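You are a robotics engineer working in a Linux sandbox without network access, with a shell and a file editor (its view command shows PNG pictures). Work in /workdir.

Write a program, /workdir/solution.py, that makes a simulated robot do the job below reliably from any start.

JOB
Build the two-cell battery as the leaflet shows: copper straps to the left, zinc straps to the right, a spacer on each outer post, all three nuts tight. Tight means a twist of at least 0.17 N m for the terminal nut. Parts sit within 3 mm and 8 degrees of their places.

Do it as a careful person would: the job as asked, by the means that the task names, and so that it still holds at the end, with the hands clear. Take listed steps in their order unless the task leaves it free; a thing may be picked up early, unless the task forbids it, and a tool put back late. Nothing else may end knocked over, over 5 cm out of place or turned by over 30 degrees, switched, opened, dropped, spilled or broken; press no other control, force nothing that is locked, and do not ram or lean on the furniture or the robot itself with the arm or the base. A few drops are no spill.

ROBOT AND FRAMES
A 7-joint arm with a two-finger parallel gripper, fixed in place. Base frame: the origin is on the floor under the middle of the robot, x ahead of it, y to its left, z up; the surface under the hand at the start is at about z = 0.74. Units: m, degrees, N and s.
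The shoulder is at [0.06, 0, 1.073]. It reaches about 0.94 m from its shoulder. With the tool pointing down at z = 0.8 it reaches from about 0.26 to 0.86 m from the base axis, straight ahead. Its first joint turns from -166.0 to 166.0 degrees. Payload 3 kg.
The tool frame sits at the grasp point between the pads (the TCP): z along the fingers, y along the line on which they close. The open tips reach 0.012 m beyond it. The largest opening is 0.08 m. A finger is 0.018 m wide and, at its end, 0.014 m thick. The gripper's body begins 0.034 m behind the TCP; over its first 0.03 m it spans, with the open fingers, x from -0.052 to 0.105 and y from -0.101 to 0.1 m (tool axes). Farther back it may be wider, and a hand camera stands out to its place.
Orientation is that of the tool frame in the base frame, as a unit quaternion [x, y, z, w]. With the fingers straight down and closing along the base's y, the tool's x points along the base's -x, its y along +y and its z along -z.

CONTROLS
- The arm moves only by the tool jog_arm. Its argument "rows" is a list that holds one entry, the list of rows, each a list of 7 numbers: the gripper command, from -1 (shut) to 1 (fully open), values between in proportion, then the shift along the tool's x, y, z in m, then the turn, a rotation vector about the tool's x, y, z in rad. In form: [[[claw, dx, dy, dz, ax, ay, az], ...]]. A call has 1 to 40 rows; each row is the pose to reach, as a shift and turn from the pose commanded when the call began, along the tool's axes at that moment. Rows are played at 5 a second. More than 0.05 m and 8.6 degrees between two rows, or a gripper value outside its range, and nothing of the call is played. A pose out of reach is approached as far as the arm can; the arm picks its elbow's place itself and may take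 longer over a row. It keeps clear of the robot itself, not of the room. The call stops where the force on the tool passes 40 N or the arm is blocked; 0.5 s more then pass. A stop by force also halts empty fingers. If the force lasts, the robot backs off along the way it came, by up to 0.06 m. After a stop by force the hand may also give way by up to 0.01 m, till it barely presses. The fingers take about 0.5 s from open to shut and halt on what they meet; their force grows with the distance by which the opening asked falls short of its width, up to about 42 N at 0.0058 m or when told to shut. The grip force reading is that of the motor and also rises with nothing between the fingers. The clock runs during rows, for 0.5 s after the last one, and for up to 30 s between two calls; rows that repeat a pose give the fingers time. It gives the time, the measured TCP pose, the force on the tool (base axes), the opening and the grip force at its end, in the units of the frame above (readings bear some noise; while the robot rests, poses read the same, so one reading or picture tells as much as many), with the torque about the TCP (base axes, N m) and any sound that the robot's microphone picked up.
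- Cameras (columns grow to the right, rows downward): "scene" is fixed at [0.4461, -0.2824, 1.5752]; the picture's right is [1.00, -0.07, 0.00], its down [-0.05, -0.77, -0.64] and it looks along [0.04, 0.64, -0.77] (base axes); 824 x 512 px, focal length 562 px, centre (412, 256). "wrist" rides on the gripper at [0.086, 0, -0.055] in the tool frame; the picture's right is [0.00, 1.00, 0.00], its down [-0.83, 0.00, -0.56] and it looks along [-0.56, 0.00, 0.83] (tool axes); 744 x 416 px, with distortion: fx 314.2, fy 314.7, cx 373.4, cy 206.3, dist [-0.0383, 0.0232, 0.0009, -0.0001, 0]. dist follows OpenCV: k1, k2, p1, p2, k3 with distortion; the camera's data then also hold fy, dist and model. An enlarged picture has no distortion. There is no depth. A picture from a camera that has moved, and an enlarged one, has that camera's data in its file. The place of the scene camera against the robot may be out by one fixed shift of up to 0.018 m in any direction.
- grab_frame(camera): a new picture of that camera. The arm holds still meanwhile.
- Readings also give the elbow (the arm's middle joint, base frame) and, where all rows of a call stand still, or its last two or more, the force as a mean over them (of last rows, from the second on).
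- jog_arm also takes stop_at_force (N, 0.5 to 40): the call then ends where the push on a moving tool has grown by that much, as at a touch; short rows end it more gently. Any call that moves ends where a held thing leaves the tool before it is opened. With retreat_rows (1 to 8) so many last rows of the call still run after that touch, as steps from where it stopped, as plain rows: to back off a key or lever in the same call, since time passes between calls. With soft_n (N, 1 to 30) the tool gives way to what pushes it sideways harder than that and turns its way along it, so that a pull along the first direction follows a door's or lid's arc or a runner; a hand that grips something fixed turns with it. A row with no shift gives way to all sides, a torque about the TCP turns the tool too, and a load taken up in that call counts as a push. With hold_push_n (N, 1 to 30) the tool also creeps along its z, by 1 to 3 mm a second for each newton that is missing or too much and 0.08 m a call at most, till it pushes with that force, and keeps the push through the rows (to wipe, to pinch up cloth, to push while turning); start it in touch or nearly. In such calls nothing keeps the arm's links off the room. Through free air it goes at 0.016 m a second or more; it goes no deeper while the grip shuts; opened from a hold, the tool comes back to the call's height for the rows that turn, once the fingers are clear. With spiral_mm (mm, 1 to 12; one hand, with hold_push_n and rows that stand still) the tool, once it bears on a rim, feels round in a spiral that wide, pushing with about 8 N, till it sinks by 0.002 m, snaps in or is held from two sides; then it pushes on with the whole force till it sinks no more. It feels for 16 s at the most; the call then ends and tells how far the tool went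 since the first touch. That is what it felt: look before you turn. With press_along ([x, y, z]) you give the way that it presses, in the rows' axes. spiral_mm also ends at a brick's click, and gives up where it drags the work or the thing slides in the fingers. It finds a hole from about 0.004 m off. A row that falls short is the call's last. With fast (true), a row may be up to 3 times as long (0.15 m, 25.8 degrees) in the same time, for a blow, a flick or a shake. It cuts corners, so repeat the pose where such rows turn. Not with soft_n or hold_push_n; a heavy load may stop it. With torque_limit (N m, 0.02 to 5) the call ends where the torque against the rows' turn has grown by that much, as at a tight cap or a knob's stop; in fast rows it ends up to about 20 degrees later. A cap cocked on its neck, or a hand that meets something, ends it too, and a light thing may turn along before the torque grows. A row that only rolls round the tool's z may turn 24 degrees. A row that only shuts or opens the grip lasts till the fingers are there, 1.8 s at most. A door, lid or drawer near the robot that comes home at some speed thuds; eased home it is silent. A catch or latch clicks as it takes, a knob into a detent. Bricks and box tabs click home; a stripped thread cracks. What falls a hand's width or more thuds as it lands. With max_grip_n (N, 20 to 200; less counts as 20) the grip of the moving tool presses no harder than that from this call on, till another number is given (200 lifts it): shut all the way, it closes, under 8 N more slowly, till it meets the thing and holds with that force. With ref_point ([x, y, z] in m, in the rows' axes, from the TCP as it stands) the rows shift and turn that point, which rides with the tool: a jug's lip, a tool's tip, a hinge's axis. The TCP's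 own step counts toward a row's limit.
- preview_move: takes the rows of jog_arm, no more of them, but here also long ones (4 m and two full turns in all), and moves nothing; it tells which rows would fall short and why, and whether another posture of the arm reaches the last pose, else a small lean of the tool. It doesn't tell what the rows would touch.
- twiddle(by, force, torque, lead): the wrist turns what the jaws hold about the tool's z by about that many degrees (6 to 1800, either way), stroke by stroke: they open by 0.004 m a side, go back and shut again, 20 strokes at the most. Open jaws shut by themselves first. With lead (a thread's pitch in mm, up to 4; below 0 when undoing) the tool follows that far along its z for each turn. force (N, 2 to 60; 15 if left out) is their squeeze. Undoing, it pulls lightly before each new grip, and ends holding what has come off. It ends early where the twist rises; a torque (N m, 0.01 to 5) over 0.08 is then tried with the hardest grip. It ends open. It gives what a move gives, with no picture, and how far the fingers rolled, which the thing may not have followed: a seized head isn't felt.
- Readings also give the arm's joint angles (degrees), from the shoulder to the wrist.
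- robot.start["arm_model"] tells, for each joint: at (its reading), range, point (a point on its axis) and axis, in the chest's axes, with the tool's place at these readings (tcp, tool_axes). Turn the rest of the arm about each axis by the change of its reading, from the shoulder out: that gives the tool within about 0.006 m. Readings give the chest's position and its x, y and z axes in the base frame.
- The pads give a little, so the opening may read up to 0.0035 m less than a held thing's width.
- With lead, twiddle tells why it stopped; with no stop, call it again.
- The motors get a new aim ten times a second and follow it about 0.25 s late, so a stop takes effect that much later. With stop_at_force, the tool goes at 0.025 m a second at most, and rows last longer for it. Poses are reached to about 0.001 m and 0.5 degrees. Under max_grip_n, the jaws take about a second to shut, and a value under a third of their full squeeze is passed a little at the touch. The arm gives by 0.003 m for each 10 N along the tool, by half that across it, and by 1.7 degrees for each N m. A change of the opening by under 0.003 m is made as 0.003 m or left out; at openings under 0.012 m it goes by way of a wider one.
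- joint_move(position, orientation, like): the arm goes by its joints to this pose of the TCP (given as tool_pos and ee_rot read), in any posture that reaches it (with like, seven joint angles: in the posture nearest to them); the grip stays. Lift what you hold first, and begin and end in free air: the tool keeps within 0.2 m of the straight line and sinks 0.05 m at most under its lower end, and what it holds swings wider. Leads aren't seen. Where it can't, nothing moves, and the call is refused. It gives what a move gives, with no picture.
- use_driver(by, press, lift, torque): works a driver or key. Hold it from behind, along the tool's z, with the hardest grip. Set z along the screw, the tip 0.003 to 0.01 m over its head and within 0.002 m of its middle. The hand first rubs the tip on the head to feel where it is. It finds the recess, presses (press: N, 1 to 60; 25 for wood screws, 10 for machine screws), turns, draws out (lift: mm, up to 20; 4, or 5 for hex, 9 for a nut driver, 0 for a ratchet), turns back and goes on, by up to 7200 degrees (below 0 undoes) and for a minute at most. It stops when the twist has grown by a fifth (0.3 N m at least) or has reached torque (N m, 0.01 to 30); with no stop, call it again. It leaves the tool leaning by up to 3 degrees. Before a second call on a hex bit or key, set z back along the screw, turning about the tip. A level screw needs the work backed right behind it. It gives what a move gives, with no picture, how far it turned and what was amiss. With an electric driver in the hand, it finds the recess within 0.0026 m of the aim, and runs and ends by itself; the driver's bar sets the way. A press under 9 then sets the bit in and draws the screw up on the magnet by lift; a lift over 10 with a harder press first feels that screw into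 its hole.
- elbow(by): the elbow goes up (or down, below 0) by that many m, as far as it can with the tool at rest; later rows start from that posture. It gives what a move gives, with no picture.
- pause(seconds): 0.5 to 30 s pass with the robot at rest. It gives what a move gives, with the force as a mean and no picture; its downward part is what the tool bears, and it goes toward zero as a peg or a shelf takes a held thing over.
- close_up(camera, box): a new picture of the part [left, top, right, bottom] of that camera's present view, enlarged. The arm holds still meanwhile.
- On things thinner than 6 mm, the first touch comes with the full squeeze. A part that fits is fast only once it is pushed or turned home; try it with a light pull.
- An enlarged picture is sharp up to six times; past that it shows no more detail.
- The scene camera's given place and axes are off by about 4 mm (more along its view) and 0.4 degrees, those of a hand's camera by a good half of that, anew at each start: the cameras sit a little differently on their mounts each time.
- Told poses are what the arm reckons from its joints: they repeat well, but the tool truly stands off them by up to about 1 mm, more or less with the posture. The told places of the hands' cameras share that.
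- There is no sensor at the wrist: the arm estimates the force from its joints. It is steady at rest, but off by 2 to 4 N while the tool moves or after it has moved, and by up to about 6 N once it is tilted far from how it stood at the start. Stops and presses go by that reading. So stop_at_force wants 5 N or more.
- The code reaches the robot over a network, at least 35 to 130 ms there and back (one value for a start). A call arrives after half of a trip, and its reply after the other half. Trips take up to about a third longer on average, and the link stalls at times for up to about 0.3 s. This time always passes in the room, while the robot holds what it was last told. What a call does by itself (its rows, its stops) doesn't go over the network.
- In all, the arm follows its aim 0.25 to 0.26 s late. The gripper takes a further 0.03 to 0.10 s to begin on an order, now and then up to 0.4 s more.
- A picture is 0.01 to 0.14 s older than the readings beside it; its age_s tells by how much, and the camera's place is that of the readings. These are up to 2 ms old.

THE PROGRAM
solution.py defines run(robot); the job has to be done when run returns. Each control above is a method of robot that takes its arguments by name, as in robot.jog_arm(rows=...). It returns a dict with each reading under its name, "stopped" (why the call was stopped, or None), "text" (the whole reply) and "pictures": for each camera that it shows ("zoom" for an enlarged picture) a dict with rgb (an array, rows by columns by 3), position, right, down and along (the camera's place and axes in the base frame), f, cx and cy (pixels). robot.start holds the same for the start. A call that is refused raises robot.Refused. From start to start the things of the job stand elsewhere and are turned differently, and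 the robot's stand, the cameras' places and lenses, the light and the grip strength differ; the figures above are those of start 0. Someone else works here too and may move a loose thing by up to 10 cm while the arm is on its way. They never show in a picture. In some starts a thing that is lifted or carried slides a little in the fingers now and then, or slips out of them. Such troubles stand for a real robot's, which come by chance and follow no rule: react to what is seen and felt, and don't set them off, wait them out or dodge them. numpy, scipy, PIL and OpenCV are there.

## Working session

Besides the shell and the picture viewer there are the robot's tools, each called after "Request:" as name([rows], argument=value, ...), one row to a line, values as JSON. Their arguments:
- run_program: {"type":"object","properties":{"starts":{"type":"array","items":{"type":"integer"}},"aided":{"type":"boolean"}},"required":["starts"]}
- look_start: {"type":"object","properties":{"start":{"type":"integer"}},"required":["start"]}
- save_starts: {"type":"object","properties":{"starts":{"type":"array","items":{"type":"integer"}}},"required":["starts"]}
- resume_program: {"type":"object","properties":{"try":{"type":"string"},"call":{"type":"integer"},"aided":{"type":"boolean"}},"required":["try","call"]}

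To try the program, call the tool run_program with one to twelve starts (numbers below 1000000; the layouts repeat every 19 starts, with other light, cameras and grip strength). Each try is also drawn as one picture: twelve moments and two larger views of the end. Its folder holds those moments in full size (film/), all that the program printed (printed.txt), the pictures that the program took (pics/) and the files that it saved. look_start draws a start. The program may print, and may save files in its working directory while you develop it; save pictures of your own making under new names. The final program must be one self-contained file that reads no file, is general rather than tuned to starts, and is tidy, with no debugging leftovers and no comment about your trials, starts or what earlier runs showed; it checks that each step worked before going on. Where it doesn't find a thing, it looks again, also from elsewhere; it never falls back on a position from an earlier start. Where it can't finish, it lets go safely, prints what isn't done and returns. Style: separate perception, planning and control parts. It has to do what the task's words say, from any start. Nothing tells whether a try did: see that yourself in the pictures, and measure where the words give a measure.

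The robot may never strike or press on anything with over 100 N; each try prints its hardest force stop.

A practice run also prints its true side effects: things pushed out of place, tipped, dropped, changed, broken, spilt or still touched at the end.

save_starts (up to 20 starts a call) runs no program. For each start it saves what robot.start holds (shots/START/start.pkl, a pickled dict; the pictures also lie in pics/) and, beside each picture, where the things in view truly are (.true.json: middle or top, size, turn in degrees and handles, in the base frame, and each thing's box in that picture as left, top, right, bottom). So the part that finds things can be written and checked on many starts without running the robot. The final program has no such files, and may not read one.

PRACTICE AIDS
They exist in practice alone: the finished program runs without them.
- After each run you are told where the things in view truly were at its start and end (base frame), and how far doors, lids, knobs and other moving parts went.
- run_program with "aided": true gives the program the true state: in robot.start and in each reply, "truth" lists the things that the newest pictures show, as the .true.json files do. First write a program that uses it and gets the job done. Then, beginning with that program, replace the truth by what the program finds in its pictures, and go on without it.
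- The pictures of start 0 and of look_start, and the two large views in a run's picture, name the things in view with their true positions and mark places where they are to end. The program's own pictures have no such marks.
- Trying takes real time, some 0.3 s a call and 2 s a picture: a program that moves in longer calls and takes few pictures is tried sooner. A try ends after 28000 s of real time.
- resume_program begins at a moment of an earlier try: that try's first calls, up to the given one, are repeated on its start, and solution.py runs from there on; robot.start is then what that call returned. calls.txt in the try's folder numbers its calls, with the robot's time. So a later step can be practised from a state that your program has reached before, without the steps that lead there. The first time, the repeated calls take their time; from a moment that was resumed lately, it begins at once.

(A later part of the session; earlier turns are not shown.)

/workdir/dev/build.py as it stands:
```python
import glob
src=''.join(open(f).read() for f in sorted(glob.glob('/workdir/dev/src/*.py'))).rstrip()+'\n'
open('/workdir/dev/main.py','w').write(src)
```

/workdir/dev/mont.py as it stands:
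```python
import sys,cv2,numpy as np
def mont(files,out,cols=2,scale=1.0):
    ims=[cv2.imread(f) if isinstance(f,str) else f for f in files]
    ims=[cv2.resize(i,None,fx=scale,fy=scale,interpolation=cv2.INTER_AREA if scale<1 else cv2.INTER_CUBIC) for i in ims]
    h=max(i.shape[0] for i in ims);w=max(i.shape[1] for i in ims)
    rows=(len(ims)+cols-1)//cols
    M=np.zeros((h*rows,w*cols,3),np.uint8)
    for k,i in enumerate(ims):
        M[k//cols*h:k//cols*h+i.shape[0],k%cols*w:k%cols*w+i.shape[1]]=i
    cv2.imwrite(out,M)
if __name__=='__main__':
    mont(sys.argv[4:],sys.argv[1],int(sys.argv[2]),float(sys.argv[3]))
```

```bash
cd /workdir; sed -n 50,135p runs/021_start70/log.txt | cut -c1-230; cat dev/show.py dev/tools.py; cat /tmp/s1.py
```

```text
  locate jar q0.88 s0.85 moved [-0.1 -0.7 0.1] rot [-0.2 -0.2 -0. ] lean 0.0 TRUTH d=[1.5 0.4 0.4] tilt 0
  SITS left jar [-0.6 -0.5 0.1] lean 0.3 yaw 0.0
  SITS left jar [-0.6 -0.5 0.1] lean 0.3 yaw 0.0
== right jar direct cost 1.8 depth 0.0180 off 0.0000 tilt 0/0 roll 32/64 r 0.56 at [0.228 0.536 0.741]  [real 149 cpu 27 s 404 MB]
#38 jog n=19  t=97 p=[0.2272, 0.5359, 0.8469] F=[-0.9, 0.5, 0.3] M=-0.14 g=0 w=0.0797 j=[62, 23, 11, 125, -8, 33, -26]  
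#39 look v013 f=647
  locate jar q0.80 s1.00 moved [0.1 -0.1 -0.6] rot [ 0.1  0.1 -0. ] lean 0.1 TRUTH d=[1.7 0.8 -0.1] tilt 0
#40 jog n=3  t=98 p=[0.228, 0.5351, 0.8464] F=[-0.1, 0.3, -0.5] M=-0.13 g=0 w=0.0688 j=[61, 23, 11, 125, -8, 32, -27]  
#41 jog n=14 {'stop_at_force': 8.0} t=102 p=[0.228, 0.5361, 0.7918] F=[0.3, -0.7, 2.0] M=-0.02 g=0 w=0.0688 j=[62, 30, 10, 124, -10, 26, -25]  
#42 jog n=1 {'max_grip_n': 22.0} t=103 p=[0.228, 0.536, 0.7916] F=[0.4, -0.6, 2.1] M=0.01 g=19 w=0.0589 j=[62, 30, 10, 124, -10, 26, -25]  
INJECT at 0.078
!! right jar: the part slipped out of the fingers
#44 jog n=1  t=111 p=[0.2275, 0.536, 0.8702] F=[-0.6, -0.9, 0.6] M=-0.18 g=0 w=0.0099 j=[71, 32, 7, 101, -18, 74, -18]  
#45 jog n=10 {'stop_at_force': 8.0} t=113 p=[0.224, 0.5503, 0.8954] F=[0.4, 0.1, -0.2] M=-0.07 g=0 w=0.0099 j=[72, 32, 7, 97, -17, 79, -19]  
#46 jog n=13  t=116 p=[0.2173, 0.5267, 0.98] F=[-0.2, 0.4, 0.2] M=-0.01 g=0 w=0.0800 j=[66, 15, 4, 110, 8, 72, 24]  
#47 look v014 f=311
#48 jog n=16  t=120 p=[0.2374, 0.5256, 0.9794] F=[-2.1, 0.9, 0.8] M=-0.13 g=0 w=0.0800 j=[65, 13, 12, 114, -20, 65, -45]  
#49 look v015 f=311
  locate rod block q0.88 s0.30 moved [-0.1 0.5 -0.1] rot [-0.  -0.1  0.1] lean 0.0 
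  locate parts board q0.77 s1.15 moved [0.4 -0.7 -1.5] rot [-0.1  0.   0.1] lean 0.0 TRUTH d=[1.2 0.9 -1.2] tilt 0
  locate copper sleeve q0.80 s1.39 moved [0.3 -0.2 -0.6] rot [0.3 0.1 0.6] lean 0.1 TRUTH d=[1.2 0.9 -0.4] tilt 0 dyaw -0.0
  locate copper sleeve q0.80 s1.70 moved [-0.0 -0.1 -0.1] rot [-0.1  0.  -0.2] lean 0.1 TRUTH d=[1.4 0.4 0.6] tilt 0 dyaw 0.8
  locate porous pot q0.80 s0.18 moved [0.7 0.1 -0.0] rot [-0.   0.2 -0. ] lean 0.0 TRUTH d=[2.2 1.5 0.6] tilt 0
  locate porous pot q0.00 s0.00 moved [0.0 0.0 0.0] rot [-0.1  0.1 -0. ] lean 0.0 TRUTH d=[1.2 1.1 0.9] tilt 0
  locate zinc rod q0.00 s0.00 moved [0.0 0.0 0.0] rot [-0.  -0.1 -0. ] lean 0.0 TRUTH d=[1.5 0.5 0.8] tilt 0 dyaw 0.4
  locate zinc rod q0.00 s0.00 moved [0.0 0.0 0.0] rot [ 0. -0.  0.] lean 0.0 TRUTH d=[1.1 0.4 0.6] tilt 0 dyaw 0.3
  locate nut q0.88 s0.82 moved [-0.3 0.7 -0.5] rot [-0.1 -0.   0. ] lean 0.0 TRUTH d=[1.4 0.9 0.8] tilt 0
  locate nut q0.73 s1.71 moved [0.0 -0.2 0.0] rot [ 0. -0. -0.] lean 0.0 TRUTH d=[1.1 1.3 0.7] tilt 0
  locate nut q0.85 s1.66 moved [0.2 -0.2 -0.3] rot [-0.  0. -0.] lean 0.0 TRUTH d=[0.9 0.3 0.2] tilt 0
  locate spacer q0.79 s0.98 moved [-0.5 1.1 -0.2] rot [-0. -0.  0.] lean 0.0 TRUTH d=[0.7 1.9 0.7] tilt 0
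  locate spacer q0.82 s0.70 moved [-0.0 0.4 0.5] rot [-6.  -4.5  0. ] lean 7.6 TRUTH d=[38.4 -31.2 1.2] tilt 0
  search jar anyhow q0.66 s2.0 [0.261 0.396 0.772] l93 TRUTH d=[1.0 0.1 -0.1] tilt 90
== right jar STAGE jar 93>0 cost 11.8 depth 0.0230 off 0.0012 tilt 55/38 roll 38/40 r 0.48 at [0.261 0.396 0.772]  [real 212 cpu 62 s 439 MB]
#50 jog n=17  t=154 p=[0.2362, 0.4856, 0.8012] F=[-0.5, 0.2, 1.3] M=-0.22 g=0 w=0.0800 j=[76, 49, 3, 90, -24, 94, -16]  
#51 look v016 f=635
  locate jar q0.70 s1.00 moved [-0.1 0.0 -0.5] rot [-0.  -2.8  0. ] lean 90.5 TRUTH d=[0.9 0.1 -0.6] tilt 90
#52 jog n=3  t=156 p=[0.2369, 0.4832, 0.8038] F=[0.1, 0.4, 0.5] M=-0.31 g=0 w=0.0679 j=[75, 46, 4, 93, -24, 91, -16]  
#53 jog n=14 {'stop_at_force': 8.0} t=160 p=[0.248, 0.4411, 0.7698] F=[1.2, 0.6, 0.2] M=-0.14 g=0 w=0.0679 j=[74, 45, 2, 102, -24, 83, -15]  
#54 jog n=1 {'max_grip_n': 22.0} t=161 p=[0.248, 0.4412, 0.7699] F=[1.1, 0.6, 0.2] M=-0.13 g=20 w=0.0586 j=[74, 45, 2, 102, -24, 83, -15]  
#55 jog n=30  t=167 p=[0.5239, 0.0424, 0.9263] F=[-1.1, -0.9, -0.3] M=-0.12 g=20 w=0.0586 j=[85, -33, -96, 158, -25, -2, -38]  
#56 look v017 f=434
  locate_held jar q0.62 s0.79 moved [1.9 0.8 0.9] rot [-0.6 -7.1  0.4] lean 7.3 TRUTH d=[1.7 -0.9 1.2] tilt 179
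#57 jog n=6  t=169 p=[0.5237, 0.0432, 0.9265] F=[-1.3, -1.4, -0.6] M=-0.13 g=20 w=0.0586 j=[84, -28, -91, 157, -20, 5, -36]  
#58 jog n=30 {'stop_at_force': 8.0} t=176 p=[0.5239, 0.0439, 0.7921] F=[-1.9, 0.5, 0.8] M=-0.28 g=20 w=0.0586 j=[129, -36, -138, 152, -15, -16, -47]  
#59 jog n=2  t=177 p=[0.524, 0.0438, 0.792] F=[-1.4, -0.5, -0.2] M=-0.25 g=20 w=0.0586 j=[129, -36, -138, 152, -15, -15, -47]  
#60 jog n=2  t=178 p=[0.524, 0.0439, 0.792] F=[-1.4, -0.5, -0.2] M=-0.26 g=19 w=0.0586 j=[129, -36, -138, 152, -15, -15, -47]  
#61 jog n=15 {'stop_at_force': 8.0} t=180 p=[0.5239, 0.0435, 0.7901] F=[-0.8, -0.5, 1.1] M=-0.15 g=19 w=0.0586 j=[129, -36, -138, 152, -15, -15, -47] STOP stopped in row 8: the force on the tool changed by as much as was asked; th
#62 jog n=1  t=181 p=[0.5238, 0.0435, 0.7901] F=[-0.9, -0.7, 0.9] M=-0.14 g=0 w=0.0688 j=[129, -36, -138, 152, -15, -15, -47]  
#63 jog n=10 {'stop_at_force': 8.0} t=183 p=[0.5129, 0.0324, 0.8158] F=[-0.2, -0.3, 0.8] M=-0.12 g=0 w=0.0688 j=[120, -32, -131, 155, -18, -12, -46]  
#64 jog n=4  t=185 p=[0.5035, 0.0226, 0.8372] F=[-2.2, 0.1, 0.0] M=-0.08 g=0 w=0.0797 j=[109, -30, -123, 158, -20, -9, -44]  
#65 look v018 f=628
  locate jar q0.67 s1.00 moved [-0.9 -2.9 -0.6] rot [ 0.  -0.1 -0. ] lean 0.1 TRUTH d=[1.1 -0.2 -0.6] tilt 180
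== right jar direct cost 1.8 depth 0.0180 off 0.0000 tilt 0/0 roll 40/64 r 0.47 at [0.524 0.041 0.739]  [real 273 cpu 64 s 439 MB]
#66 jog n=19  t=191 p=[0.5238, 0.0409, 0.8462] F=[-0.2, -1.1, 1.6] M=0.03 g=0 w=0.0797 j=[125, -21, -125, 142, -36, 30, -14]  
#67 look v019 f=647
  locate jar q0.76 s1.00 moved [-0.1 -0.1 -0.7] rot [-0.2 -0.9 -0. ] lean 1.0 TRUTH d=[1.0 -0.3 -1.3] tilt 180
#68 jog n=3  t=192 p=[0.5229, 0.0399, 0.8453] F=[-1.0, -1.6, 0.6] M=-0.02 g=0 w=0.0685 j=[124, -21, -125, 143, -36, 29, -14]  
#69 jog n=14 {'stop_at_force': 8.0} t=195 p=[0.5234, 0.0407, 0.7905] F=[0.5, 0.3, 0.0] M=0.04 g=0 w=0.0685 j=[136, -29, -138, 140, -48, 25, -6]  
#70 jog n=1 {'max_grip_n': 22.0} t=197 p=[0.5234, 0.0405, 0.7906] F=[0.4, 0.3, -0.2] M=0.04 g=20 w=0.0586 j=[136, -29, -138, 140, -48, 25, -6]  
#71 jog n=23  t=202 p=[0.4589, 0.346, 0.9315] F=[-1.1, -0.3, 0.4] M=-0.06 g=19 w=0.0586 j=[99, 15, -58, 130, 19, 43, -78]  
#72 look v020 f=468
  locate_held jar q0.73 s0.77 moved [1.4 -0.6 0.6] rot [-0.5  1.4  0.9] lean 1.5 TRUTH d=[1.3 0.4 -0.9] tilt 179
#73 jog n=2  t=203 p=[0.4592, 0.3455, 0.9317] F=[-0.7, -0.5, 0.0] M=-0.08 g=19 w=0.0586 j=[97, 15, -57, 130, 21, 43, -79]  
#74 jog n=2  t=204 p=[0.4577, 0.3451, 0.9313] F=[-1.9, 0.2, 1.3] M=-0.10 g=19 w=0.0586 j=[98, 15, -57, 131, 21, 43, -79]  
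#75 jog n=26 {'stop_at_force': 8.0} t=210 p=[0.4589, 0.3454, 0.817] F=[-1.2, -0.9, -0.3] M=0.00 g=19 w=0.0586 j=[84, 30, -40, 129, 41, 33, -92]  
#76 jog n=17 {'stop_at_force': 8.0} t=214 p=[0.4587, 0.3461, 0.8033] F=[-0.1, -0.3, 0.5] M=0.01 g=19 w=0.0586 j=[82, 32, -38, 129, 42, 32, -93]  
#77 jog n=1  t=214 p=[0.4587, 0.3461, 0.8034] F=[-0.1, -0.3, 1.3] M=-0.02 g=0 w=0.0688 j=[82, 32, -38, 129, 42, 32, -93]  
#78 jog n=10 {'stop_at_force': 8.0} t=217 p=[0.4593, 0.3447, 0.8337] F=[-0.9, -0.4, -0.5] M=-0.03 g=0 w=0.0688 j=[86, 28, -43, 130, 38, 34, -90]  
#79 jog n=4  t=218 p=[0.4593, 0.3442, 0.8581] F=[0.5, -0.6, -0.8] M=-0.10 g=0 w=0.0797 j=[88, 25, -46, 131, 34, 36, -87]  
#80 look v021 f=643
  locate jar q0.72 s0.76 moved [0.5 -0.3 -0.6] rot [-0.1  0.1  0. ] lean 0.1 TRUTH d=[1.9 -0.8 -0.7] tilt 180
  SITS right jar [0.1 -0.6 -0.6] lean 0.1 yaw 0.0
#81 jog n=15  t=222 p=[0.4607, 0.345, 0.8702] F=[-1.5, -0.3, 0.6] M=0.01 g=0 w=0.0797 j=[94, 25, -52, 130, 33, 38, -73]  
#82 jog n=1 {'max_grip_n': 22.0} t=226 p=[0.4597, 0.3452, 0.8703] F=[0.2, -1.0, 0.3] M=-0.02 g=30 w=0.0000 j=[94, 25, -52, 130, 33, 38, -72]  
#83 jog n=12 {'stop_at_force': 8.0} t=229 p=[0.4602, 0.3448, 0.8272] F=[0.9, 0.6, 1.2] M=-0.04 g=30 w=0.0000 j=[88, 31, -44, 129, 39, 35, -76]  
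#84 jog n=15 {'stop_at_force': 8.0} t=231 p=[0.4597, 0.3455, 0.8224] F=[-2.1, 0.0, 2.2] M=-0.04 g=30 w=0.0000 j=[87, 31, -44, 129, 39, 34, -76] STOP stopped in row 9: the force on the tool changed by as much as was asked; the comm
#85 jog n=5  t=233 p=[0.4597, 0.3446, 0.8705] F=[-1.1, 0.4, 0.1] M=-0.17 g=31 w=0.0000 j=[92, 24, -50, 130, 31, 37, -71]  
  NOT SEATED right jar [0.1 -0.5 57.4] lean 179.9 yaw 0.0
#86 jog n=25  t=240 p=[0.4706, 0.3418, 0.8927] F=[0.2, 0.0, -0.6] M=0.10 g=0 w=0.0800 j=[92, 35, -62, 119, 50, 68, 22]  
#87 look v022 f=848
  locate jar q0.84 s0.65 moved [-0.6 0.9 -1.5] rot [ 0.4  0.2 -0. ] lean 179.5 TRUTH d=[1.3 0.1 -2.2] tilt 180
== right jar PUSH [0.459 0.346 0.808] lean 180
#88 jog n=12  t=248 p=[0.4732, 0.3989, 0.8571] F=[-1.2, 0.1, 0.6] M=-0.12 g=0 w=0.0800 j=[102, 44, -60, 119, 52, 50, 26]  
#89 jog n=1 {'max_grip_n': 22.0} t=252 p=[0.4732, 0.3989, 0.8572] F=[-1.1, 0.2, 0.6] M=-0.12 g=10 w=0.0000 j=[102, 44, -61, 119, 52, 50, 26]  
#90 jog n=15 {'stop_at_force': 8.0} t=256 p=[0.4736, 0.3981, 0.8017] F=[-0.2, -1.4, 0.3] M=-0.21 g=11 w=0.0000 j=[97, 48, -53, 117, 57, 46, 23]  
#91 jog n=29 {'stop_at_force': 8.0} t=258 p=[0.4697, 0.3849, 0.8021] F=[0.4, 2.2, 0.2] M=-0.13 g=10 w=0.0000 j=[98, 48, -54, 119, 58, 45, 22] STOP stopped in row 12: the force on the tool changed by as much as was asked; the comma
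# show.py run view... : pictures with the fits drawn in
import sys; sys.path.insert(0,'/workdir/dev')
from tools import *
d='/workdir/runs/'+sys.argv[1]; ims=[]
for n in sys.argv[2:]:
    plain=n.endswith('p'); n='v%03d'%int(n.rstrip('p')); v=rv(d,n)
    ims.append(overlay(v,[] if plain else [(f['shape'],f['pose'],f['others']) for f in fits_of(d,n)]))
sheet(ims)
import sys,pickle,cv2,numpy as np,glob,time
sys.path.insert(0,'/workdir/dev')
import build
import main as M
from main import *
from mont import mont
np.set_printoptions(precision=4,suppress=True,linewidth=160)
def fingers_of(T,w):
    out=[]
    for s in(1,-1):
        for lo,hi in(((-.0095,0,-.008),(.0095,.0145,.0125)),):
            out.append(apply(T,grid([lo[0],hi[0]],s*(w/2+np.array([lo[1],hi[1]])),[lo[2],hi[2]])))
        out.append(apply(T,np.r_[grid([-.0105,.0105],s*(w/2+np.array([.005,.017])),[-.004]),grid([-.012,.012],s*(w/2+np.array([.008,.030])),[-.035])]))
    return out
def lv(name,cam):
    p=pickle.load(open(name+'.pkl','rb')); p['rgb']=cv2.imread(name+'.png')[:,:,::-1].copy()
    T=pose(p['tp'],p['tR']); v=View(p,cam,fingers_of(T,p['w'])); v.truth=p['truth']; v.tool=T; v.w=p['w']; return v
def draw(v,items,mask=True,gain=1.0):
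    im=np.clip(v.rgb[:,:,::-1]*gain,0,255).astype(np.uint8).copy()
    if mask:
        cs,_=cv2.findContours(np.isfinite(v.cover).astype(np.uint8),0,1); cv2.drawContours(im,cs,-1,(255,0,255),1)
    for shape,T in items:
        P,t,_=visible_edges(shape,T,v,())
        for u,w in v.project(P)[0]: cv2.circle(im,(int(round(u)),int(round(w))),0 if v.f<400 else 1,(0,255,0),-1)
    return im
NAMES={'battery jar':JAR,'copper sleeve':SLEEVE,'porous pot':POT,'zinc rod':ROD,'spacer washer':SPACER,'terminal nut':NUT,'parts board':BOARD,'rod block':BLOCK}
def true_pose(t):
    s=NAMES[t['name']]; c=np.array(t['centre']); y=t['yaw']; c[2]=t['foot_top_z'][0]
    if s is SLEEVE: c=c+.01725*heading(y); y+=180
    if s is ROD: c=c-.026*heading(y)
    return s,pose(c,turn(UP,y))
BASES={1:(.492,.451,-45),14:(.494,.523,-45),9:(.564,.379,-45),7:(.344,-.458,-135)}
KEY={'jar':'battery jar','sleeve':'copper sleeve','pot':'porous pot','rod':'zinc rod','washer':'spacer washer','nut':'terminal nut'}
def centre_truth(v,name):
    return min((t for t in v.truth if t['name']==name),key=lambda t:np.linalg.norm(v.project(np.array(t['centre']))[0]-[v.width/2,v.height/2]))
def calibrated(s,pre='cal'):
    cam=Camera(); x,y,a=BASES[s]; B=pose([x,y,.74],turn(UP,a))
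    vs=[lv(f'/workdir/runs/009_start{s}/{pre}{k}',cam) for k in range(3)]
    for _ in range(2): B=calibrate(cam,B,vs)
    return cam,B,vs
def load_scene(d):
    sc=pickle.load(open(d+'/scene.pkl','rb')); S={s.name:s for s in (*PARTS,BASE,BOARD,BLOCK,LEAFLET)}
    scene=Scene(sc['table'],sc['size'],[Thing(S[n],T) for n,T in sc['things']])
    cam=Camera(); cam.seat=sc['seat']; cam.cast=sc['cast']
    return scene,cam
def all_truth(d,n=10):
    tr={}
    for f in sorted(glob.glob(d+'/v*.pkl'))[:n]:
        for t in pickle.load(open(f,'rb'))['truth'] or []:
            tr[(t['name'],tuple(np.round(t['centre'],2)))]=t
    return list(tr.values())
SHAPES={s.name:s for s in (*PARTS,BASE,BOARD,BLOCK,LEAFLET,POST)}
def rv(d,name):
    p=pickle.load(open(f'{d}/{name}.pkl','rb')); cam=Camera(); cam.seat=p['seat']; cam.cast=p['cast']
    p['rgb']=cv2.imread(f'{d}/{name}.png')[:,:,::-1].copy(); T=pose(p['tp'],p['tR'])
    corners=[grid(*zip(np.add(b.low,-.0007),np.add(b.high,.0007))) for b in fingers(p['w'],p['w'])]
    v=View(p,cam,[apply(T,c) for c in corners]); v.truth=p['truth']; v.tool=T; v.w=p['w']; v.name=name; return v
def fits_of(d,name):
    return [dict(kind=k,shape=SHAPES[s],guess=g,pose=T,q=q,seen=se,others=[(SHAPES[n],P) for n,P in o]) for k,s,vs,g,T,q,se,o in pickle.load(open(d+'/fits.pkl','rb')) if name in vs]
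def overlay(v,items,scale=2,gain=1.0,size=(760,560)):
    k=min(size[0]/v.width,size[1]/v.height)
    im=cv2.resize(np.clip(v.rgb[:,:,::-1]*gain,0,255).astype(np.uint8),None,fx=k,fy=k,interpolation=cv2.INTER_CUBIC)
    for it,col in zip(items,[(0,255,0),(255,255,0),(0,0,255),(255,0,255)]*9):
        P,t,_=visible_edges(it[0],it[1],v,it[2] if len(it)>2 else ())
        for u,w in (v.project(P)[0]+.5)*k-.5: cv2.circle(im,(int(round(u)),int(round(w))),1,col,-1)
    cv2.putText(im,v.name,(5,18),0,.6,(255,255,255),1)
    out=np.zeros((size[1],size[0],3),np.uint8); out[:im.shape[0],:im.shape[1]]=im[:size[1],:size[0]]; return out
def sheet(ims,cols=2,out='/tmp/m.png'):
    ims=ims+[np.zeros_like(ims[0])]*(-len(ims)%cols)
    cv2.imwrite(out,np.vstack([np.hstack(ims[k:k+cols]) for k in range(0,len(ims),cols)]))
import sys; sys.path.insert(0,'/workdir/dev')
from tools import *
def scene_at(d,f):
    sc=pickle.load(open(f'{d}/{f}','rb'))
    scene=Scene(sc['table'],sc['size'],[Thing(SHAPES[n],T,s) for (n,T),s in zip(sc['things'],sc['settled'])],list(sc.get('sockets',[])))
    return scene
if __name__=='__main__':
    d='/workdir/runs/020_start61'
    f=sorted(glob.glob(d+'/scene_*.pkl'),key=lambda f:int(f.split('_')[-1][:-4])); f=[x for x in f if int(x.split('_')[-1][:-4])>=117][0]
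    scene=scene_at(d,f.split('/')[-1]); scene.things=[t for t in scene.things if t.settled or t.shape is not POT]
    vs=[rv(d,'v028'),rv(d,'v029')]; t0=time.time()
    fits=search(POT,vs,scene,(np.array([.78,.42,.77]),.22),True,4); print(time.time()-t0)
    for x in fits: print(x.quality,x.seen,lean(x.pose),apply(x.pose,POT.middle))
    sheet([overlay(v,[(POT,fits[0].pose)]) for v in vs+[rv(d,'v030')]])
    part=Thing(POT,fits[0].pose); scene.things.append(part); base=scene.all(BASE)[0]
    from cover import solve
    print(solve(scene,base,leaflet_steps()[5]))
```

```bash
cd /workdir; sed -n 251,268p runs/021_start59/log.txt | cut -c1-250; echo; sed -n 225,251p runs/021_start59/log.txt | cut -c1-200 | tail -12; echo; sed -n 60,280p runs/021_start67/log.txt | grep -vE "^#|locate (rod block|parts|copper|porous|zinc|nut|spacer)" | cut -c1-330
```

```text
== right porous pot STAGE porous pot 90>0 cost 11.7 depth 0.0152 off 0.0014 tilt 45/45 roll -35/51 r 0.49 at [0.2   0.401 0.756]  [real 553 cpu 65 s 381 MB]
#166 jog n=27  t=412 p=[0.3016, 0.4585, 0.7967] F=[1.0, 2.4, 3.8] M=0.34 g=0 w=0.0794 j=[9, 63, 55, 98, -25, 83, 46]  
#167 look v039 f=557
  locate porous pot q0.78 s1.00 moved [1.4 1.6 0.8] rot [-0.2  0.6 -0. ] lean 90.5 TRUTH d=[0.7 1.7 0.1] tilt 90
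  locate porous pot q0.85 s0.85 moved [-1.1 -0.6 -1.3] rot [ 0.  0. -0.] lean 89.5 TRUTH d=[-0.4 1.1 -1.2] tilt 90
#168 jog n=3  t=413 p=[0.3037, 0.4609, 0.7973] F=[2.5, 1.8, 2.8] M=0.46 g=0 w=0.0494 j=[10, 64, 55, 96, -24, 85, 46]  
#169 jog n=15 {'stop_at_force': 8.0} t=417 p=[0.2688, 0.4415, 0.7582] F=[2.1, 0.5, 3.3] M=0.42 g=0 w=0.0433 j=[9, 64, 53, 104, -26, 77, 47]  
#170 jog n=1 {'max_grip_n': 22.0} t=418 p=[0.269, 0.4416, 0.7583] F=[2.1, 0.6, 3.3] M=0.42 g=20 w=0.0327 j=[9, 64, 53, 104, -26, 77, 47]  
INJECT at 0.093
!! right porous pot: the part slipped out of the fingers
#172 jog n=1  t=425 p=[0.2693, 0.4412, 0.8516] F=[1.4, 1.4, 4.8] M=0.56 g=0 w=0.0099 j=[14, 72, 55, 83, -7, 111, 48]  
#173 jog n=10 {'stop_at_force': 8.0} t=427 p=[0.2938, 0.4559, 0.859] F=[2.7, 3.3, 4.4] M=0.50 g=0 w=0.0099 j=[16, 75, 55, 74, -8, 117, 48]  
!! Stopped: there is no porous pot that the hand can get at
#174 jog n=1  t=438 p=[0.2939, 0.4559, 0.8591] F=[2.7, 3.2, 4.4] M=0.50 g=0 w=0.0201 j=[16, 75, 55, 74, -8, 117, 48]  
#175 jog n=10 {'stop_at_force': 8.0} t=441 p=[0.3193, 0.4697, 0.8668] F=[-1.4, 0.2, 4.7] M=0.68 g=0 w=0.0201 j=[21, 77, 54, 62, -8, 123, 47]  
#176 jog n=8  t=443 p=[0.3187, 0.4703, 0.9902] F=[1.4, 1.4, 4.5] M=0.51 g=0 w=0.0201 j=[18, 68, 59, 66, 0, 128, 55]  
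!! Not done: right porous pot, left spacer, right spacer, left zinc rod, right zinc rod, left nut, middle nut, right nut
END real 599 cpu 76 s 381 MB

#159 jog n=2  t=396 p=[0.4928, 0.3106, 0.8418] F=[0.7, -1.0, 0.8] M=-0.02 g=20 w=0.0327 j=[-37, 62, 75, 125, -74, 62, -55]  
#160 jog n=2  t=397 p=[0.493, 0.3097, 0.8426] F=[2.0, -2.0, 0.5] M=-0.07 g=20 w=0.0327 j=[-37, 62, 75, 125, -74, 63, -55]  
#161 jog n=7 {'stop_at_force': 8.0} t=398 p=[0.4931, 0.3097, 0.8394] F=[2.1, -0.9, 1.8] M=0.06 g=20 w=0.0327 j=[-37, 62, 75, 125, -74, 63, -55]  
#162 jog n=1  t=399 p=[0.4932, 0.3106, 0.8392] F=[2.5, 0.3, 2.0] M=0.09 g=0 w=0.0433 j=[-37, 62, 75, 124, -73, 63, -55]  
#163 jog n=10 {'stop_at_force': 8.0} t=402 p=[0.4933, 0.3105, 0.8689] F=[1.3, 0.3, -0.4] M=-0.12 g=0 w=0.0433 j=[-39, 60, 78, 125, -70, 65, -56]  
#164 jog n=4  t=403 p=[0.4938, 0.3099, 0.8937] F=[2.0, -0.1, -0.1] M=-0.01 g=0 w=0.0794 j=[-40, 60, 82, 125, -68, 67, -57]  
#165 look v038 f=769
  locate porous pot q0.91 s0.71 moved [1.0 -1.1 0.2] rot [ 0.1  0.  -0. ] lean 0.0 TRUTH d=[-0.5 0.1 0.2] tilt 0
  locate porous pot q0.89 s0.52 moved [0.0 0.0 0.2] rot [0.1 0.1 0. ] lean 179.8 TRUTH d=[-0.5 0.1 0.3] tilt 0
  SITS left porous pot [-0.2 -1.5 0.2] lean 0.1 yaw 0.0
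  SITS left porous pot [-0.2 -1.5 0.2] lean 0.1 yaw 0.0
== right porous pot STAGE porous pot 90>0 cost 11.7 depth 0.0152 off 0.0014 tilt 45/45 roll -35/51 r 0.49 at [0.2   0.401 0.756]  [real 553 cpu 65 s 381 MB]

== left jar direct cost 5.7 depth 0.0116 off 0.0063 tilt 10/10 roll 67/80 r 0.46 at [0.115 0.462 0.74 ]  [real 170 cpu 56 s 460 MB]
  locate jar q0.77 s1.00 moved [1.5 -0.4 -0.2] rot [0.1 0.  0. ] lean 0.1 TRUTH d=[1.3 -0.5 0.3] tilt 0
  locate_held jar q0.79 s0.80 moved [-0.6 0.8 0.3] rot [0.5 0.6 1. ] lean 0.6 TRUTH d=[0.2 -0.4 -0.6] tilt 0
  locate jar q0.88 s0.56 moved [1.2 -0.9 0.5] rot [-0.2  0.2 -0. ] lean 0.0 TRUTH d=[-0.1 -0.8 0.4] tilt 0
  SITS left jar [0.0 -1.4 0.5] lean 0.3 yaw 0.0
  SITS left jar [0.0 -1.4 0.5] lean 0.3 yaw 0.0
  locate jar q0.26 s0.63 moved [-0.8 -0.3 -7.4] rot [ 3.1 -4.  -0. ] lean 152.3 TRUTH d=[-7.1 10.6 -12.7] tilt 0
  search jar anyhow q0.63 s1.0 [0.737 0.476 0.8  ] l123 TRUTH d=[259.7 114.9 3.2] tilt 0 | q0.62 s1.1 [0.747 0.46  0.797] l122 TRUTH d=[270.2 98.2 0.3] tilt 0 | q0.48 s1.3 [0.697 0.47  0.741] l8 TRUTH d=[234.4 122.3 -11.4] tilt 0
== right jar PUSH [0.737 0.476 0.8  ] lean 123
  locate jar q0.40 s1.03 moved [-2.1 -1.8 4.3] rot [-9.7 -1.2 -0.1] lean 120.9 TRUTH d=[257.6 113.1 7.5] tilt 0
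  search jar anyhow q0.81 s0.7 [0.757 0.463 0.777] l104 TRUTH d=[278.4 97.7 -10.5] tilt 0 | q0.69 s0.7 [0.712 0.437 0.773] l65 TRUTH d=[272.8 109.7 4.4] tilt 0 | q0.68 s0.6 [0.853 0.391 0.783] l107 TRUTH d=[377.6 24.1 -6.2] tilt 0 | q0.64 s0.8 [0.738 0.414 0.771] l57 TRUTH d=[293.3 88.5 5.9] tilt 0
  locate jar q0.86 s0.32 moved [0.1 -0.5 -0.4] rot [0.8 5.4 0. ] lean 109.1 TRUTH d=[278.4 97.2 -10.8] tilt 0
== right jar PUSH [0.757 0.461 0.78 ] lean 109
  locate jar q0.67 s0.64 moved [5.3 -0.0 3.3] rot [-0.4 -2.5  0. ] lean 106.6 TRUTH d=[283.7 97.2 -7.6] tilt 0
  locate jar q0.08 s0.26 moved [-2.6 0.8 1.3] rot [ 2.1 -2.5  0. ] lean 104.0 TRUTH d=[281.1 98.0 -6.3] tilt 0
  search jar anyhow q0.75 s0.7 [0.701 0.454 0.767] l56 TRUTH d=[260.2 124.4 2.0] tilt 0 | q0.71 s0.6 [0.722 0.429 0.758] l58 TRUTH d=[281.7 100.2 -7.1] tilt 0 | q0.70 s1.0 [0.782 0.362 0.754] l57 TRUTH d=[338.1 35.7 -10.8] tilt 0
== right jar PUSH [0.701 0.454 0.767] lean 56
  locate jar q0.65 s0.37 moved [1.7 4.4 0.9] rot [ 1.8  4.7 -0. ] lean 60.4 TRUTH d=[261.9 128.8 3.0] tilt 0
  locate jar q0.75 s0.26 moved [-0.2 0.3 2.4] rot [-1.   6.5  0.1] lean 62.2 TRUTH d=[260.0 124.7 4.4] tilt 0
== right jar PUSH [0.7   0.452 0.772] lean 62
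  locate jar q0.86 s0.50 moved [-0.2 -0.3 -7.8] rot [-2.7 11.3  0.2] lean 73.6 TRUTH d=[259.8 124.4 -3.3] tilt 0
  locate jar q0.86 s0.29 moved [-3.4 -1.6 -2.1] rot [-0.9  3.  -0. ] lean 65.2 TRUTH d=[256.6 123.1 2.3] tilt 0
== right jar PUSH [0.697 0.45  0.771] lean 65
  locate jar q0.85 s0.49 moved [3.7 2.1 -5.8] rot [-1.6  7.4 -0. ] lean 72.7 TRUTH d=[260.3 125.1 -3.5] tilt 0
!! Stopped: there is no jar that the hand can get at
!! Not done: right jar, left copper sleeve, right copper sleeve, left porous pot, right porous pot, left spacer, right spacer, left zinc rod, right zinc rod, left nut, middle nut, right nut
END real 1342 cpu 795 s 947 MB
```

```bash
cd /workdir; sed -n 84,120p runs/021_start67/log.txt | cut -c1-150; python dev/show.py 021_start67 15 16 20 21
```

```text
#52 jog n=5  t=161 p=[0.4589, 0.3447, 0.8715] F=[-0.2, 0.8, 0.4] M=0.17 g=17 w=0.0000 j=[91, 24, -49, 131, 30, 37, 20]  
  SITS left jar [0.0 -1.4 0.5] lean 0.3 yaw 0.0
#53 jog n=12  t=165 p=[0.4639, 0.3555, 0.888] F=[-0.4, 0.7, 1.3] M=0.22 g=0 w=0.0800 j=[80, 28, -45, 116, 35, 64, 17]  
#54 look v016 f=884
  locate jar q0.26 s0.63 moved [-0.8 -0.3 -7.4] rot [ 3.1 -4.  -0. ] lean 152.3 TRUTH d=[-7.1 10.6 -12.7] tilt 0
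#55 jog n=18  t=170 p=[0.5763, 0.0367, 1.0263] F=[0.0, 1.6, 0.1] M=0.18 g=0 w=0.0800 j=[65, 12, -60, 116, -2, 73, -40]  
#56 look v017 f=311
#57 jog n=11  t=173 p=[0.4006, 0.211, 1.0274] F=[0.2, -0.4, -0.1] M=0.22 g=0 w=0.0800 j=[80, -16, -45, 135, -14, 76, -1]  
#58 look v018 f=311
#59 jog n=11  t=176 p=[0.2239, 0.3851, 1.0275] F=[0.1, 1.3, 0.7] M=0.24 g=0 w=0.0800 j=[93, -10, -28, 132, 2, 74, 20]  
#60 look v019 f=311
#61 jog n=10  t=179 p=[0.3866, 0.5487, 1.0275] F=[-0.7, 0.7, 0.3] M=0.31 g=0 w=0.0800 j=[80, 34, -30, 78, 18, 91, 3]  
#62 look v020 f=311
#63 jog n=11  t=182 p=[0.5616, 0.3743, 1.0276] F=[0.9, 1.1, 1.3] M=0.24 g=0 w=0.0800 j=[66, 34, -38, 82, 15, 90, -18]  
#64 look v021 f=311
#65 jog n=11  t=184 p=[0.7367, 0.2004, 1.0264] F=[-0.2, 1.1, -0.5] M=0.23 g=0 w=0.0800 j=[36, 52, -35, 50, 16, 100, -36]  
#66 look v022 f=311
  locate rod block q0.92 s3.20 moved [0.1 0.2 -0.2] rot [-0.1  0.  -0.1] lean 0.1 TRUTH d=[-0.3 -0.2 0.4] tilt 0
  locate parts board q0.82 s3.40 moved [-0.9 0.6 0.1] rot [-0.1 -0.1 -0. ] lean 0.1 TRUTH d=[-1.0 0.4 -0.2] tilt 0
  locate copper sleeve q0.81 s2.90 moved [-0.8 0.9 0.1] rot [0.6 0.1 1.8] lean 0.4 TRUTH d=[-0.1 0.3 0.7] tilt 0 dyaw 0.7
  locate copper sleeve q0.82 s1.78 moved [0.8 0.2 1.3] rot [-0.1 -0.1 -0.2] lean 0.2 TRUTH d=[0.0 -0.0 0.3] tilt 0 dyaw -0.9
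  locate porous pot q0.89 s2.36 moved [-0.2 0.2 -0.9] rot [ 0.  0. -0.] lean 0.2 TRUTH d=[-1.2 1.0 0.3] tilt 0
  locate porous pot q0.87 s4.00 moved [-0.4 0.5 0.0] rot [ 0.2  0.  -0. ] lean 0.2 TRUTH d=[0.1 0.1 0.5] tilt 0
  locate zinc rod q0.79 s2.73 moved [-0.0 0.1 -0.2] rot [0.  0.1 0. ] lean 0.2 TRUTH d=[-0.6 -0.3 0.8] tilt 0 dyaw 0.0
  locate zinc rod q0.76 s2.30 moved [-0.1 0.2 -0.0] rot [ 0.  -0.1  0. ] lean 0.1 TRUTH d=[-0.4 0.0 0.8] tilt 0 dyaw 0.1
  locate nut q0.88 s2.58 moved [-0.7 -0.1 -0.1] rot [-0. -0.  0.] lean 0.0 TRUTH d=[-0.1 1.1 0.5] tilt 0
  locate nut q0.84 s2.59 moved [-0.6 0.1 0.0] rot [-0. -0.  0.] lean 0.0 TRUTH d=[-0.3 0.6 0.7] tilt 0
  locate nut q0.83 s3.08 moved [-0.4 -0.3 -0.6] rot [-0. -0.  0.] lean 0.0 TRUTH d=[-0.6 0.7 0.7] tilt 0
  locate spacer q0.86 s3.09 moved [-0.7 -0.6 -0.2] rot [-0.  0. -0.] lean 0.0 TRUTH d=[-0.8 0.9 1.0] tilt 0
  locate spacer q0.84 s2.98 moved [0.1 0.3 -0.5] rot [-0.  0. -0.] lean 0.0 TRUTH d=[-0.7 0.6 0.9] tilt 0
  search jar anyhow q0.63 s1.0 [0.737 0.476 0.8  ] l123 TRUTH d=[259.7 114.9 3.2] tilt 0 | q0.62 s1.1 [0.747 0.46  0.797] l122 TRUTH d=[270.2 98.2 0.3
== right jar PUSH [0.737 0.476 0.8  ] lean 123
#67 jog n=16  t=218 p=[0.6526, 0.4662, 0.873] F=[0.3, 1.5, 1.1] M=0.04 g=0 w=0.0800 j=[54, 44, -18, 93, 46, 27, -55]  
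#68 jog n=1 {'max_grip_n': 22.0} t=220 p=[0.6525, 0.4661, 0.8731] F=[0.2, 1.5, 1.2] M=0.04 g=17 w=0.0000 j=[54, 44, -18, 93, 46, 27, -55]  
#69 jog n=14 {'stop_at_force': 8.0} t=224 p=[0.6633, 0.4851, 0.8258] F=[0.2, 0.4, 3.1] M=0.10 g=17 w=0.0000 j=[52, 52, -16, 85, 46, 26, -54] STOP stop
#70 jog n=10 {'stop_at_force': 8.0} t=226 p=[0.6563, 0.4888, 0.8553] F=[-0.3, 1.1, -1.1] M=-0.09 g=18 w=0.0000 j=[53, 48, -17, 88, 45, 27, -52]  
#71 jog n=17  t=230 p=[0.6688, 0.4702, 0.9677] F=[0.5, 1.2, -0.7] M=0.18 g=0 w=0.0798 j=[53, 58, -33, 50, 30, 83, 22]  
```

View /tmp/m.png

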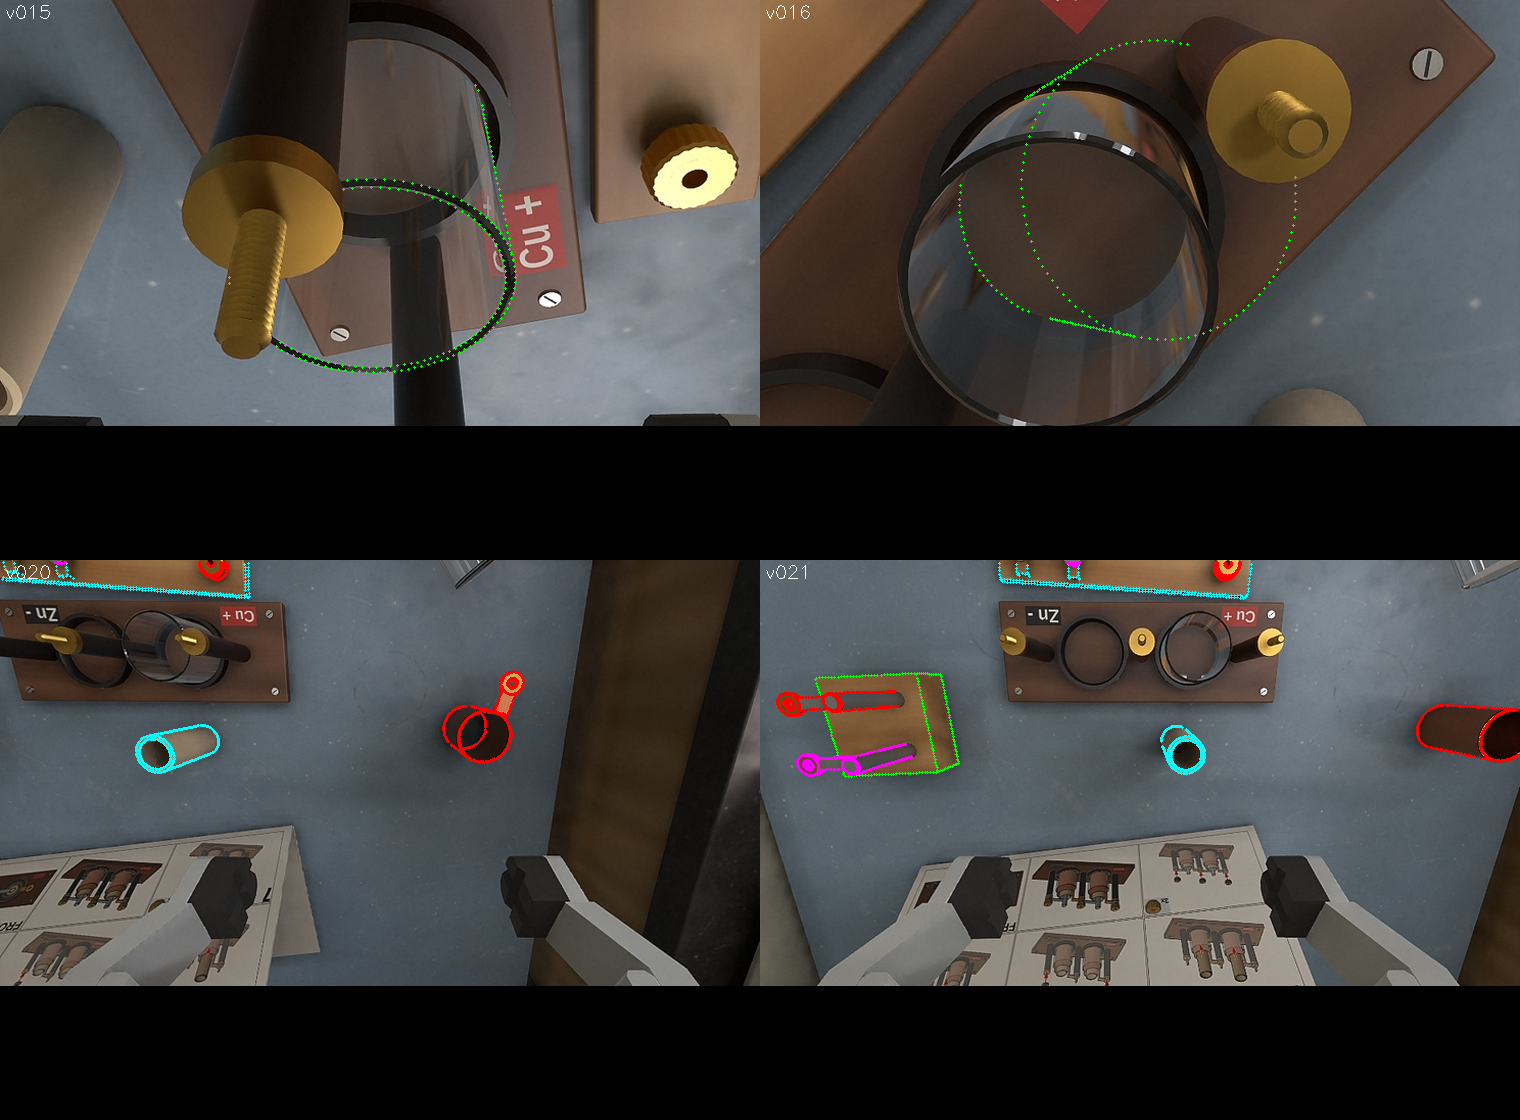

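```bash
cd /workdir; sed -n 28,84p runs/021_start67/log.txt | grep -vE "locate (rod block|parts|copper|porous|zinc|nut|spacer)" | cut -c1-260
```

```text
  search spacer  q0.84 s4.0 [0.476 0.2   0.757] l0 TRUTH d=[-0.8 0.7 1.5] tilt 0 | q0.80 s3.9 [0.509 0.162 0.757] l0 TRUTH d=[-0.8 0.3 1.4] tilt 0 | q0.57 s2.9 [0.536 0.211 0.75 ] l26 TRUTH d=[26.6 49.0 -6.2] tilt 0 | q0.54 s3.4 [0.531 0.217 0.751] l0 TRUTH d=
  search jar  q0.83 s1.5 [0.116 0.462 0.741] l0 TRUTH d=[0.6 0.2 0.8] tilt 0 | q0.77 s4.0 [0.406 0.521 0.74 ] l0 TRUTH d=[0.5 -0.3 -0.1] tilt 0
== left jar direct cost 1.9 depth 0.0180 off 0.0000 tilt 0/0 roll 34/124 r 0.63 at [0.406 0.521 0.74 ]  [real 102 cpu 24 s 369 MB]
#21 jog n=16  t=60 p=[0.4067, 0.5209, 0.8469] F=[0.2, 1.6, 1.5] M=0.11 g=0 w=0.0800 j=[76, 33, -21, 110, 18, 40, -45]  
#22 look v010 f=649
  locate jar q0.78 s1.00 moved [0.3 -0.9 0.4] rot [ 0.1 -0.   0. ] lean 0.1 TRUTH d=[0.8 -1.3 0.3] tilt 0
#23 jog n=3  t=61 p=[0.4067, 0.5197, 0.8472] F=[0.5, 1.8, 0.4] M=0.09 g=0 w=0.0690 j=[76, 33, -21, 110, 18, 40, -45]  
#24 jog n=14 {'stop_at_force': 8.0} t=65 p=[0.4069, 0.5196, 0.7923] F=[-0.2, 0.8, 0.9] M=0.12 g=0 w=0.0690 j=[75, 39, -19, 109, 21, 35, -47]  
#25 jog n=1 {'max_grip_n': 22.0} t=66 p=[0.4068, 0.5196, 0.7923] F=[-0.2, 0.7, 1.1] M=0.09 g=22 w=0.0587 j=[75, 39, -19, 109, 21, 35, -47]  
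INJECT at 0.087
!! left jar: the part slipped out of the fingers
#27 jog n=1  t=72 p=[0.4069, 0.519, 0.8797] F=[-0.9, 1.2, -1.3] M=0.14 g=0 w=0.0099 j=[81, 45, -27, 84, 3, 80, -34]  
#28 jog n=10 {'stop_at_force': 8.0} t=74 p=[0.4074, 0.5339, 0.9054] F=[0.4, 0.2, -1.6] M=0.05 g=0 w=0.0099 j=[80, 46, -26, 78, 3, 85, -34]  
#29 jog n=13  t=78 p=[0.3938, 0.5133, 0.9803] F=[-0.6, 0.5, 0.2] M=0.11 g=0 w=0.0800 j=[82, 30, -34, 93, 24, 81, 16]  
#30 look v011 f=311
#31 jog n=17  t=82 p=[0.413, 0.5057, 0.9793] F=[0.5, 1.9, -0.5] M=0.22 g=0 w=0.0800 j=[83, 25, -27, 100, -6, 67, -57]  
#32 look v012 f=311
  locate jar q0.71 s1.00 moved [-0.8 -0.3 -0.3] rot [-0.1  0.1 -0. ] lean 0.0 TRUTH d=[-0.2 -0.1 0.5] tilt 0
  search jar anyhow q0.62 s1.0 [0.445 0.365 0.802] l157 TRUTH d=[276.7 -116.1 6.7] tilt 90 | q0.58 s1.0 [0.444 0.364 0.74 ] l0 TRUTH d=[268.5 -107.7 0.1] tilt 90 | q0.51 s1.4 [0.432 0.361 0.77 ] l92 TRUTH d=[277.0 -90.7 0.3] tilt 90 | q0.50 s1.7 [0.616 0.537 0
== left jar direct cost 5.7 depth 0.0116 off 0.0063 tilt 10/10 roll 67/80 r 0.46 at [0.115 0.462 0.74 ]  [real 170 cpu 56 s 460 MB]
#33 jog n=17  t=116 p=[0.1284, 0.4554, 0.8531] F=[-0.5, 0.7, 1.4] M=0.33 g=0 w=0.0800 j=[92, 9, -10, 146, 28, 23, -94]  
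#34 look v013 f=658
  locate jar q0.77 s1.00 moved [1.5 -0.4 -0.2] rot [0.1 0.  0. ] lean 0.1 TRUTH d=[1.3 -0.5 0.3] tilt 0
#35 jog n=3  t=117 p=[0.1298, 0.4538, 0.8528] F=[-0.9, 1.2, 0.7] M=0.18 g=0 w=0.0690 j=[91, 9, -10, 146, 28, 23, -94]  
#36 jog n=14 {'stop_at_force': 8.0} t=121 p=[0.1217, 0.4586, 0.7983] F=[0.0, 0.8, 1.2] M=0.22 g=0 w=0.0690 j=[88, 19, -3, 144, 38, 17, -101]  
#37 jog n=1 {'max_grip_n': 22.0} t=122 p=[0.1216, 0.4586, 0.7983] F=[-0.2, 1.1, 1.3] M=0.19 g=22 w=0.0587 j=[88, 19, -3, 144, 38, 17, -101]  
#38 jog n=25  t=128 p=[0.4618, 0.3404, 0.9375] F=[-0.6, 0.0, -0.1] M=0.12 g=22 w=0.0587 j=[71, 8, -33, 132, 22, 42, -98]  
#39 look v014 f=503
  locate_held jar q0.79 s0.80 moved [-0.6 0.8 0.3] rot [0.5 0.6 1. ] lean 0.6 TRUTH d=[0.2 -0.4 -0.6] tilt 0
#40 jog n=2  t=129 p=[0.461, 0.3402, 0.9383] F=[-0.4, -0.6, 0.1] M=0.12 g=22 w=0.0587 j=[72, 8, -33, 132, 20, 42, -96]  
#41 jog n=2  t=130 p=[0.461, 0.3401, 0.9383] F=[-0.4, -0.5, 0.0] M=0.11 g=21 w=0.0587 j=[72, 8, -33, 132, 20, 42, -96]  
#42 jog n=26 {'stop_at_force': 8.0} t=136 p=[0.4609, 0.3391, 0.824] F=[0.3, 1.2, 0.0] M=0.12 g=22 w=0.0587 j=[66, 24, -25, 131, 39, 31, -110]  
#43 jog n=17 {'stop_at_force': 8.0} t=140 p=[0.4617, 0.3393, 0.8105] F=[0.0, 0.0, 2.3] M=0.33 g=22 w=0.0587 j=[64, 26, -23, 130, 41, 30, -112]  
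#44 jog n=1  t=141 p=[0.4617, 0.3393, 0.8096] F=[0.1, 1.2, 0.7] M=0.34 g=0 w=0.0685 j=[64, 26, -23, 130, 41, 30, -112]  
#45 jog n=10 {'stop_at_force': 8.0} t=143 p=[0.4635, 0.3351, 0.8398] F=[0.1, 1.0, -0.1] M=0.13 g=0 w=0.0685 j=[65, 21, -25, 132, 36, 32, -109]  
#46 jog n=4  t=145 p=[0.4656, 0.3312, 0.8637] F=[0.2, 1.4, -0.3] M=0.24 g=0 w=0.0796 j=[66, 18, -27, 132, 32, 34, -106]  
#47 look v015 f=660
  locate jar q0.88 s0.56 moved [1.2 -0.9 0.5] rot [-0.2  0.2 -0. ] lean 0.0 TRUTH d=[-0.1 -0.8 0.4] tilt 0
  SITS left jar [0.0 -1.4 0.5] lean 0.3 yaw 0.0
#48 jog n=30  t=152 p=[0.4585, 0.3443, 0.8713] F=[0.6, 1.6, 1.2] M=0.16 g=0 w=0.0796 j=[91, 23, -49, 131, 30, 37, 20]  
#49 jog n=1 {'max_grip_n': 22.0} t=153 p=[0.4584, 0.3443, 0.8714] F=[0.6, 1.6, 1.2] M=0.16 g=17 w=0.0000 j=[91, 23, -49, 131, 30, 37, 20]  
#50 jog n=12 {'stop_at_force': 8.0} t=156 p=[0.459, 0.3441, 0.8282] F=[-0.1, 0.5, 1.1] M=0.19 g=18 w=0.0000 j=[87, 30, -43, 130, 37, 34, 15]  
#51 jog n=15 {'stop_at_force': 8.0} t=159 p=[0.459, 0.3435, 0.8167] F=[0.4, 1.6, 0.8] M=0.19 g=17 w=0.0000 j=[85, 31, -42, 129, 39, 33, 14]  
#52 jog n=5  t=161 p=[0.4589, 0.3447, 0.8715] F=[-0.2, 0.8, 0.4] M=0.17 g=17 w=0.0000 j=[91, 24, -49, 131, 30, 37, 20]  
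```

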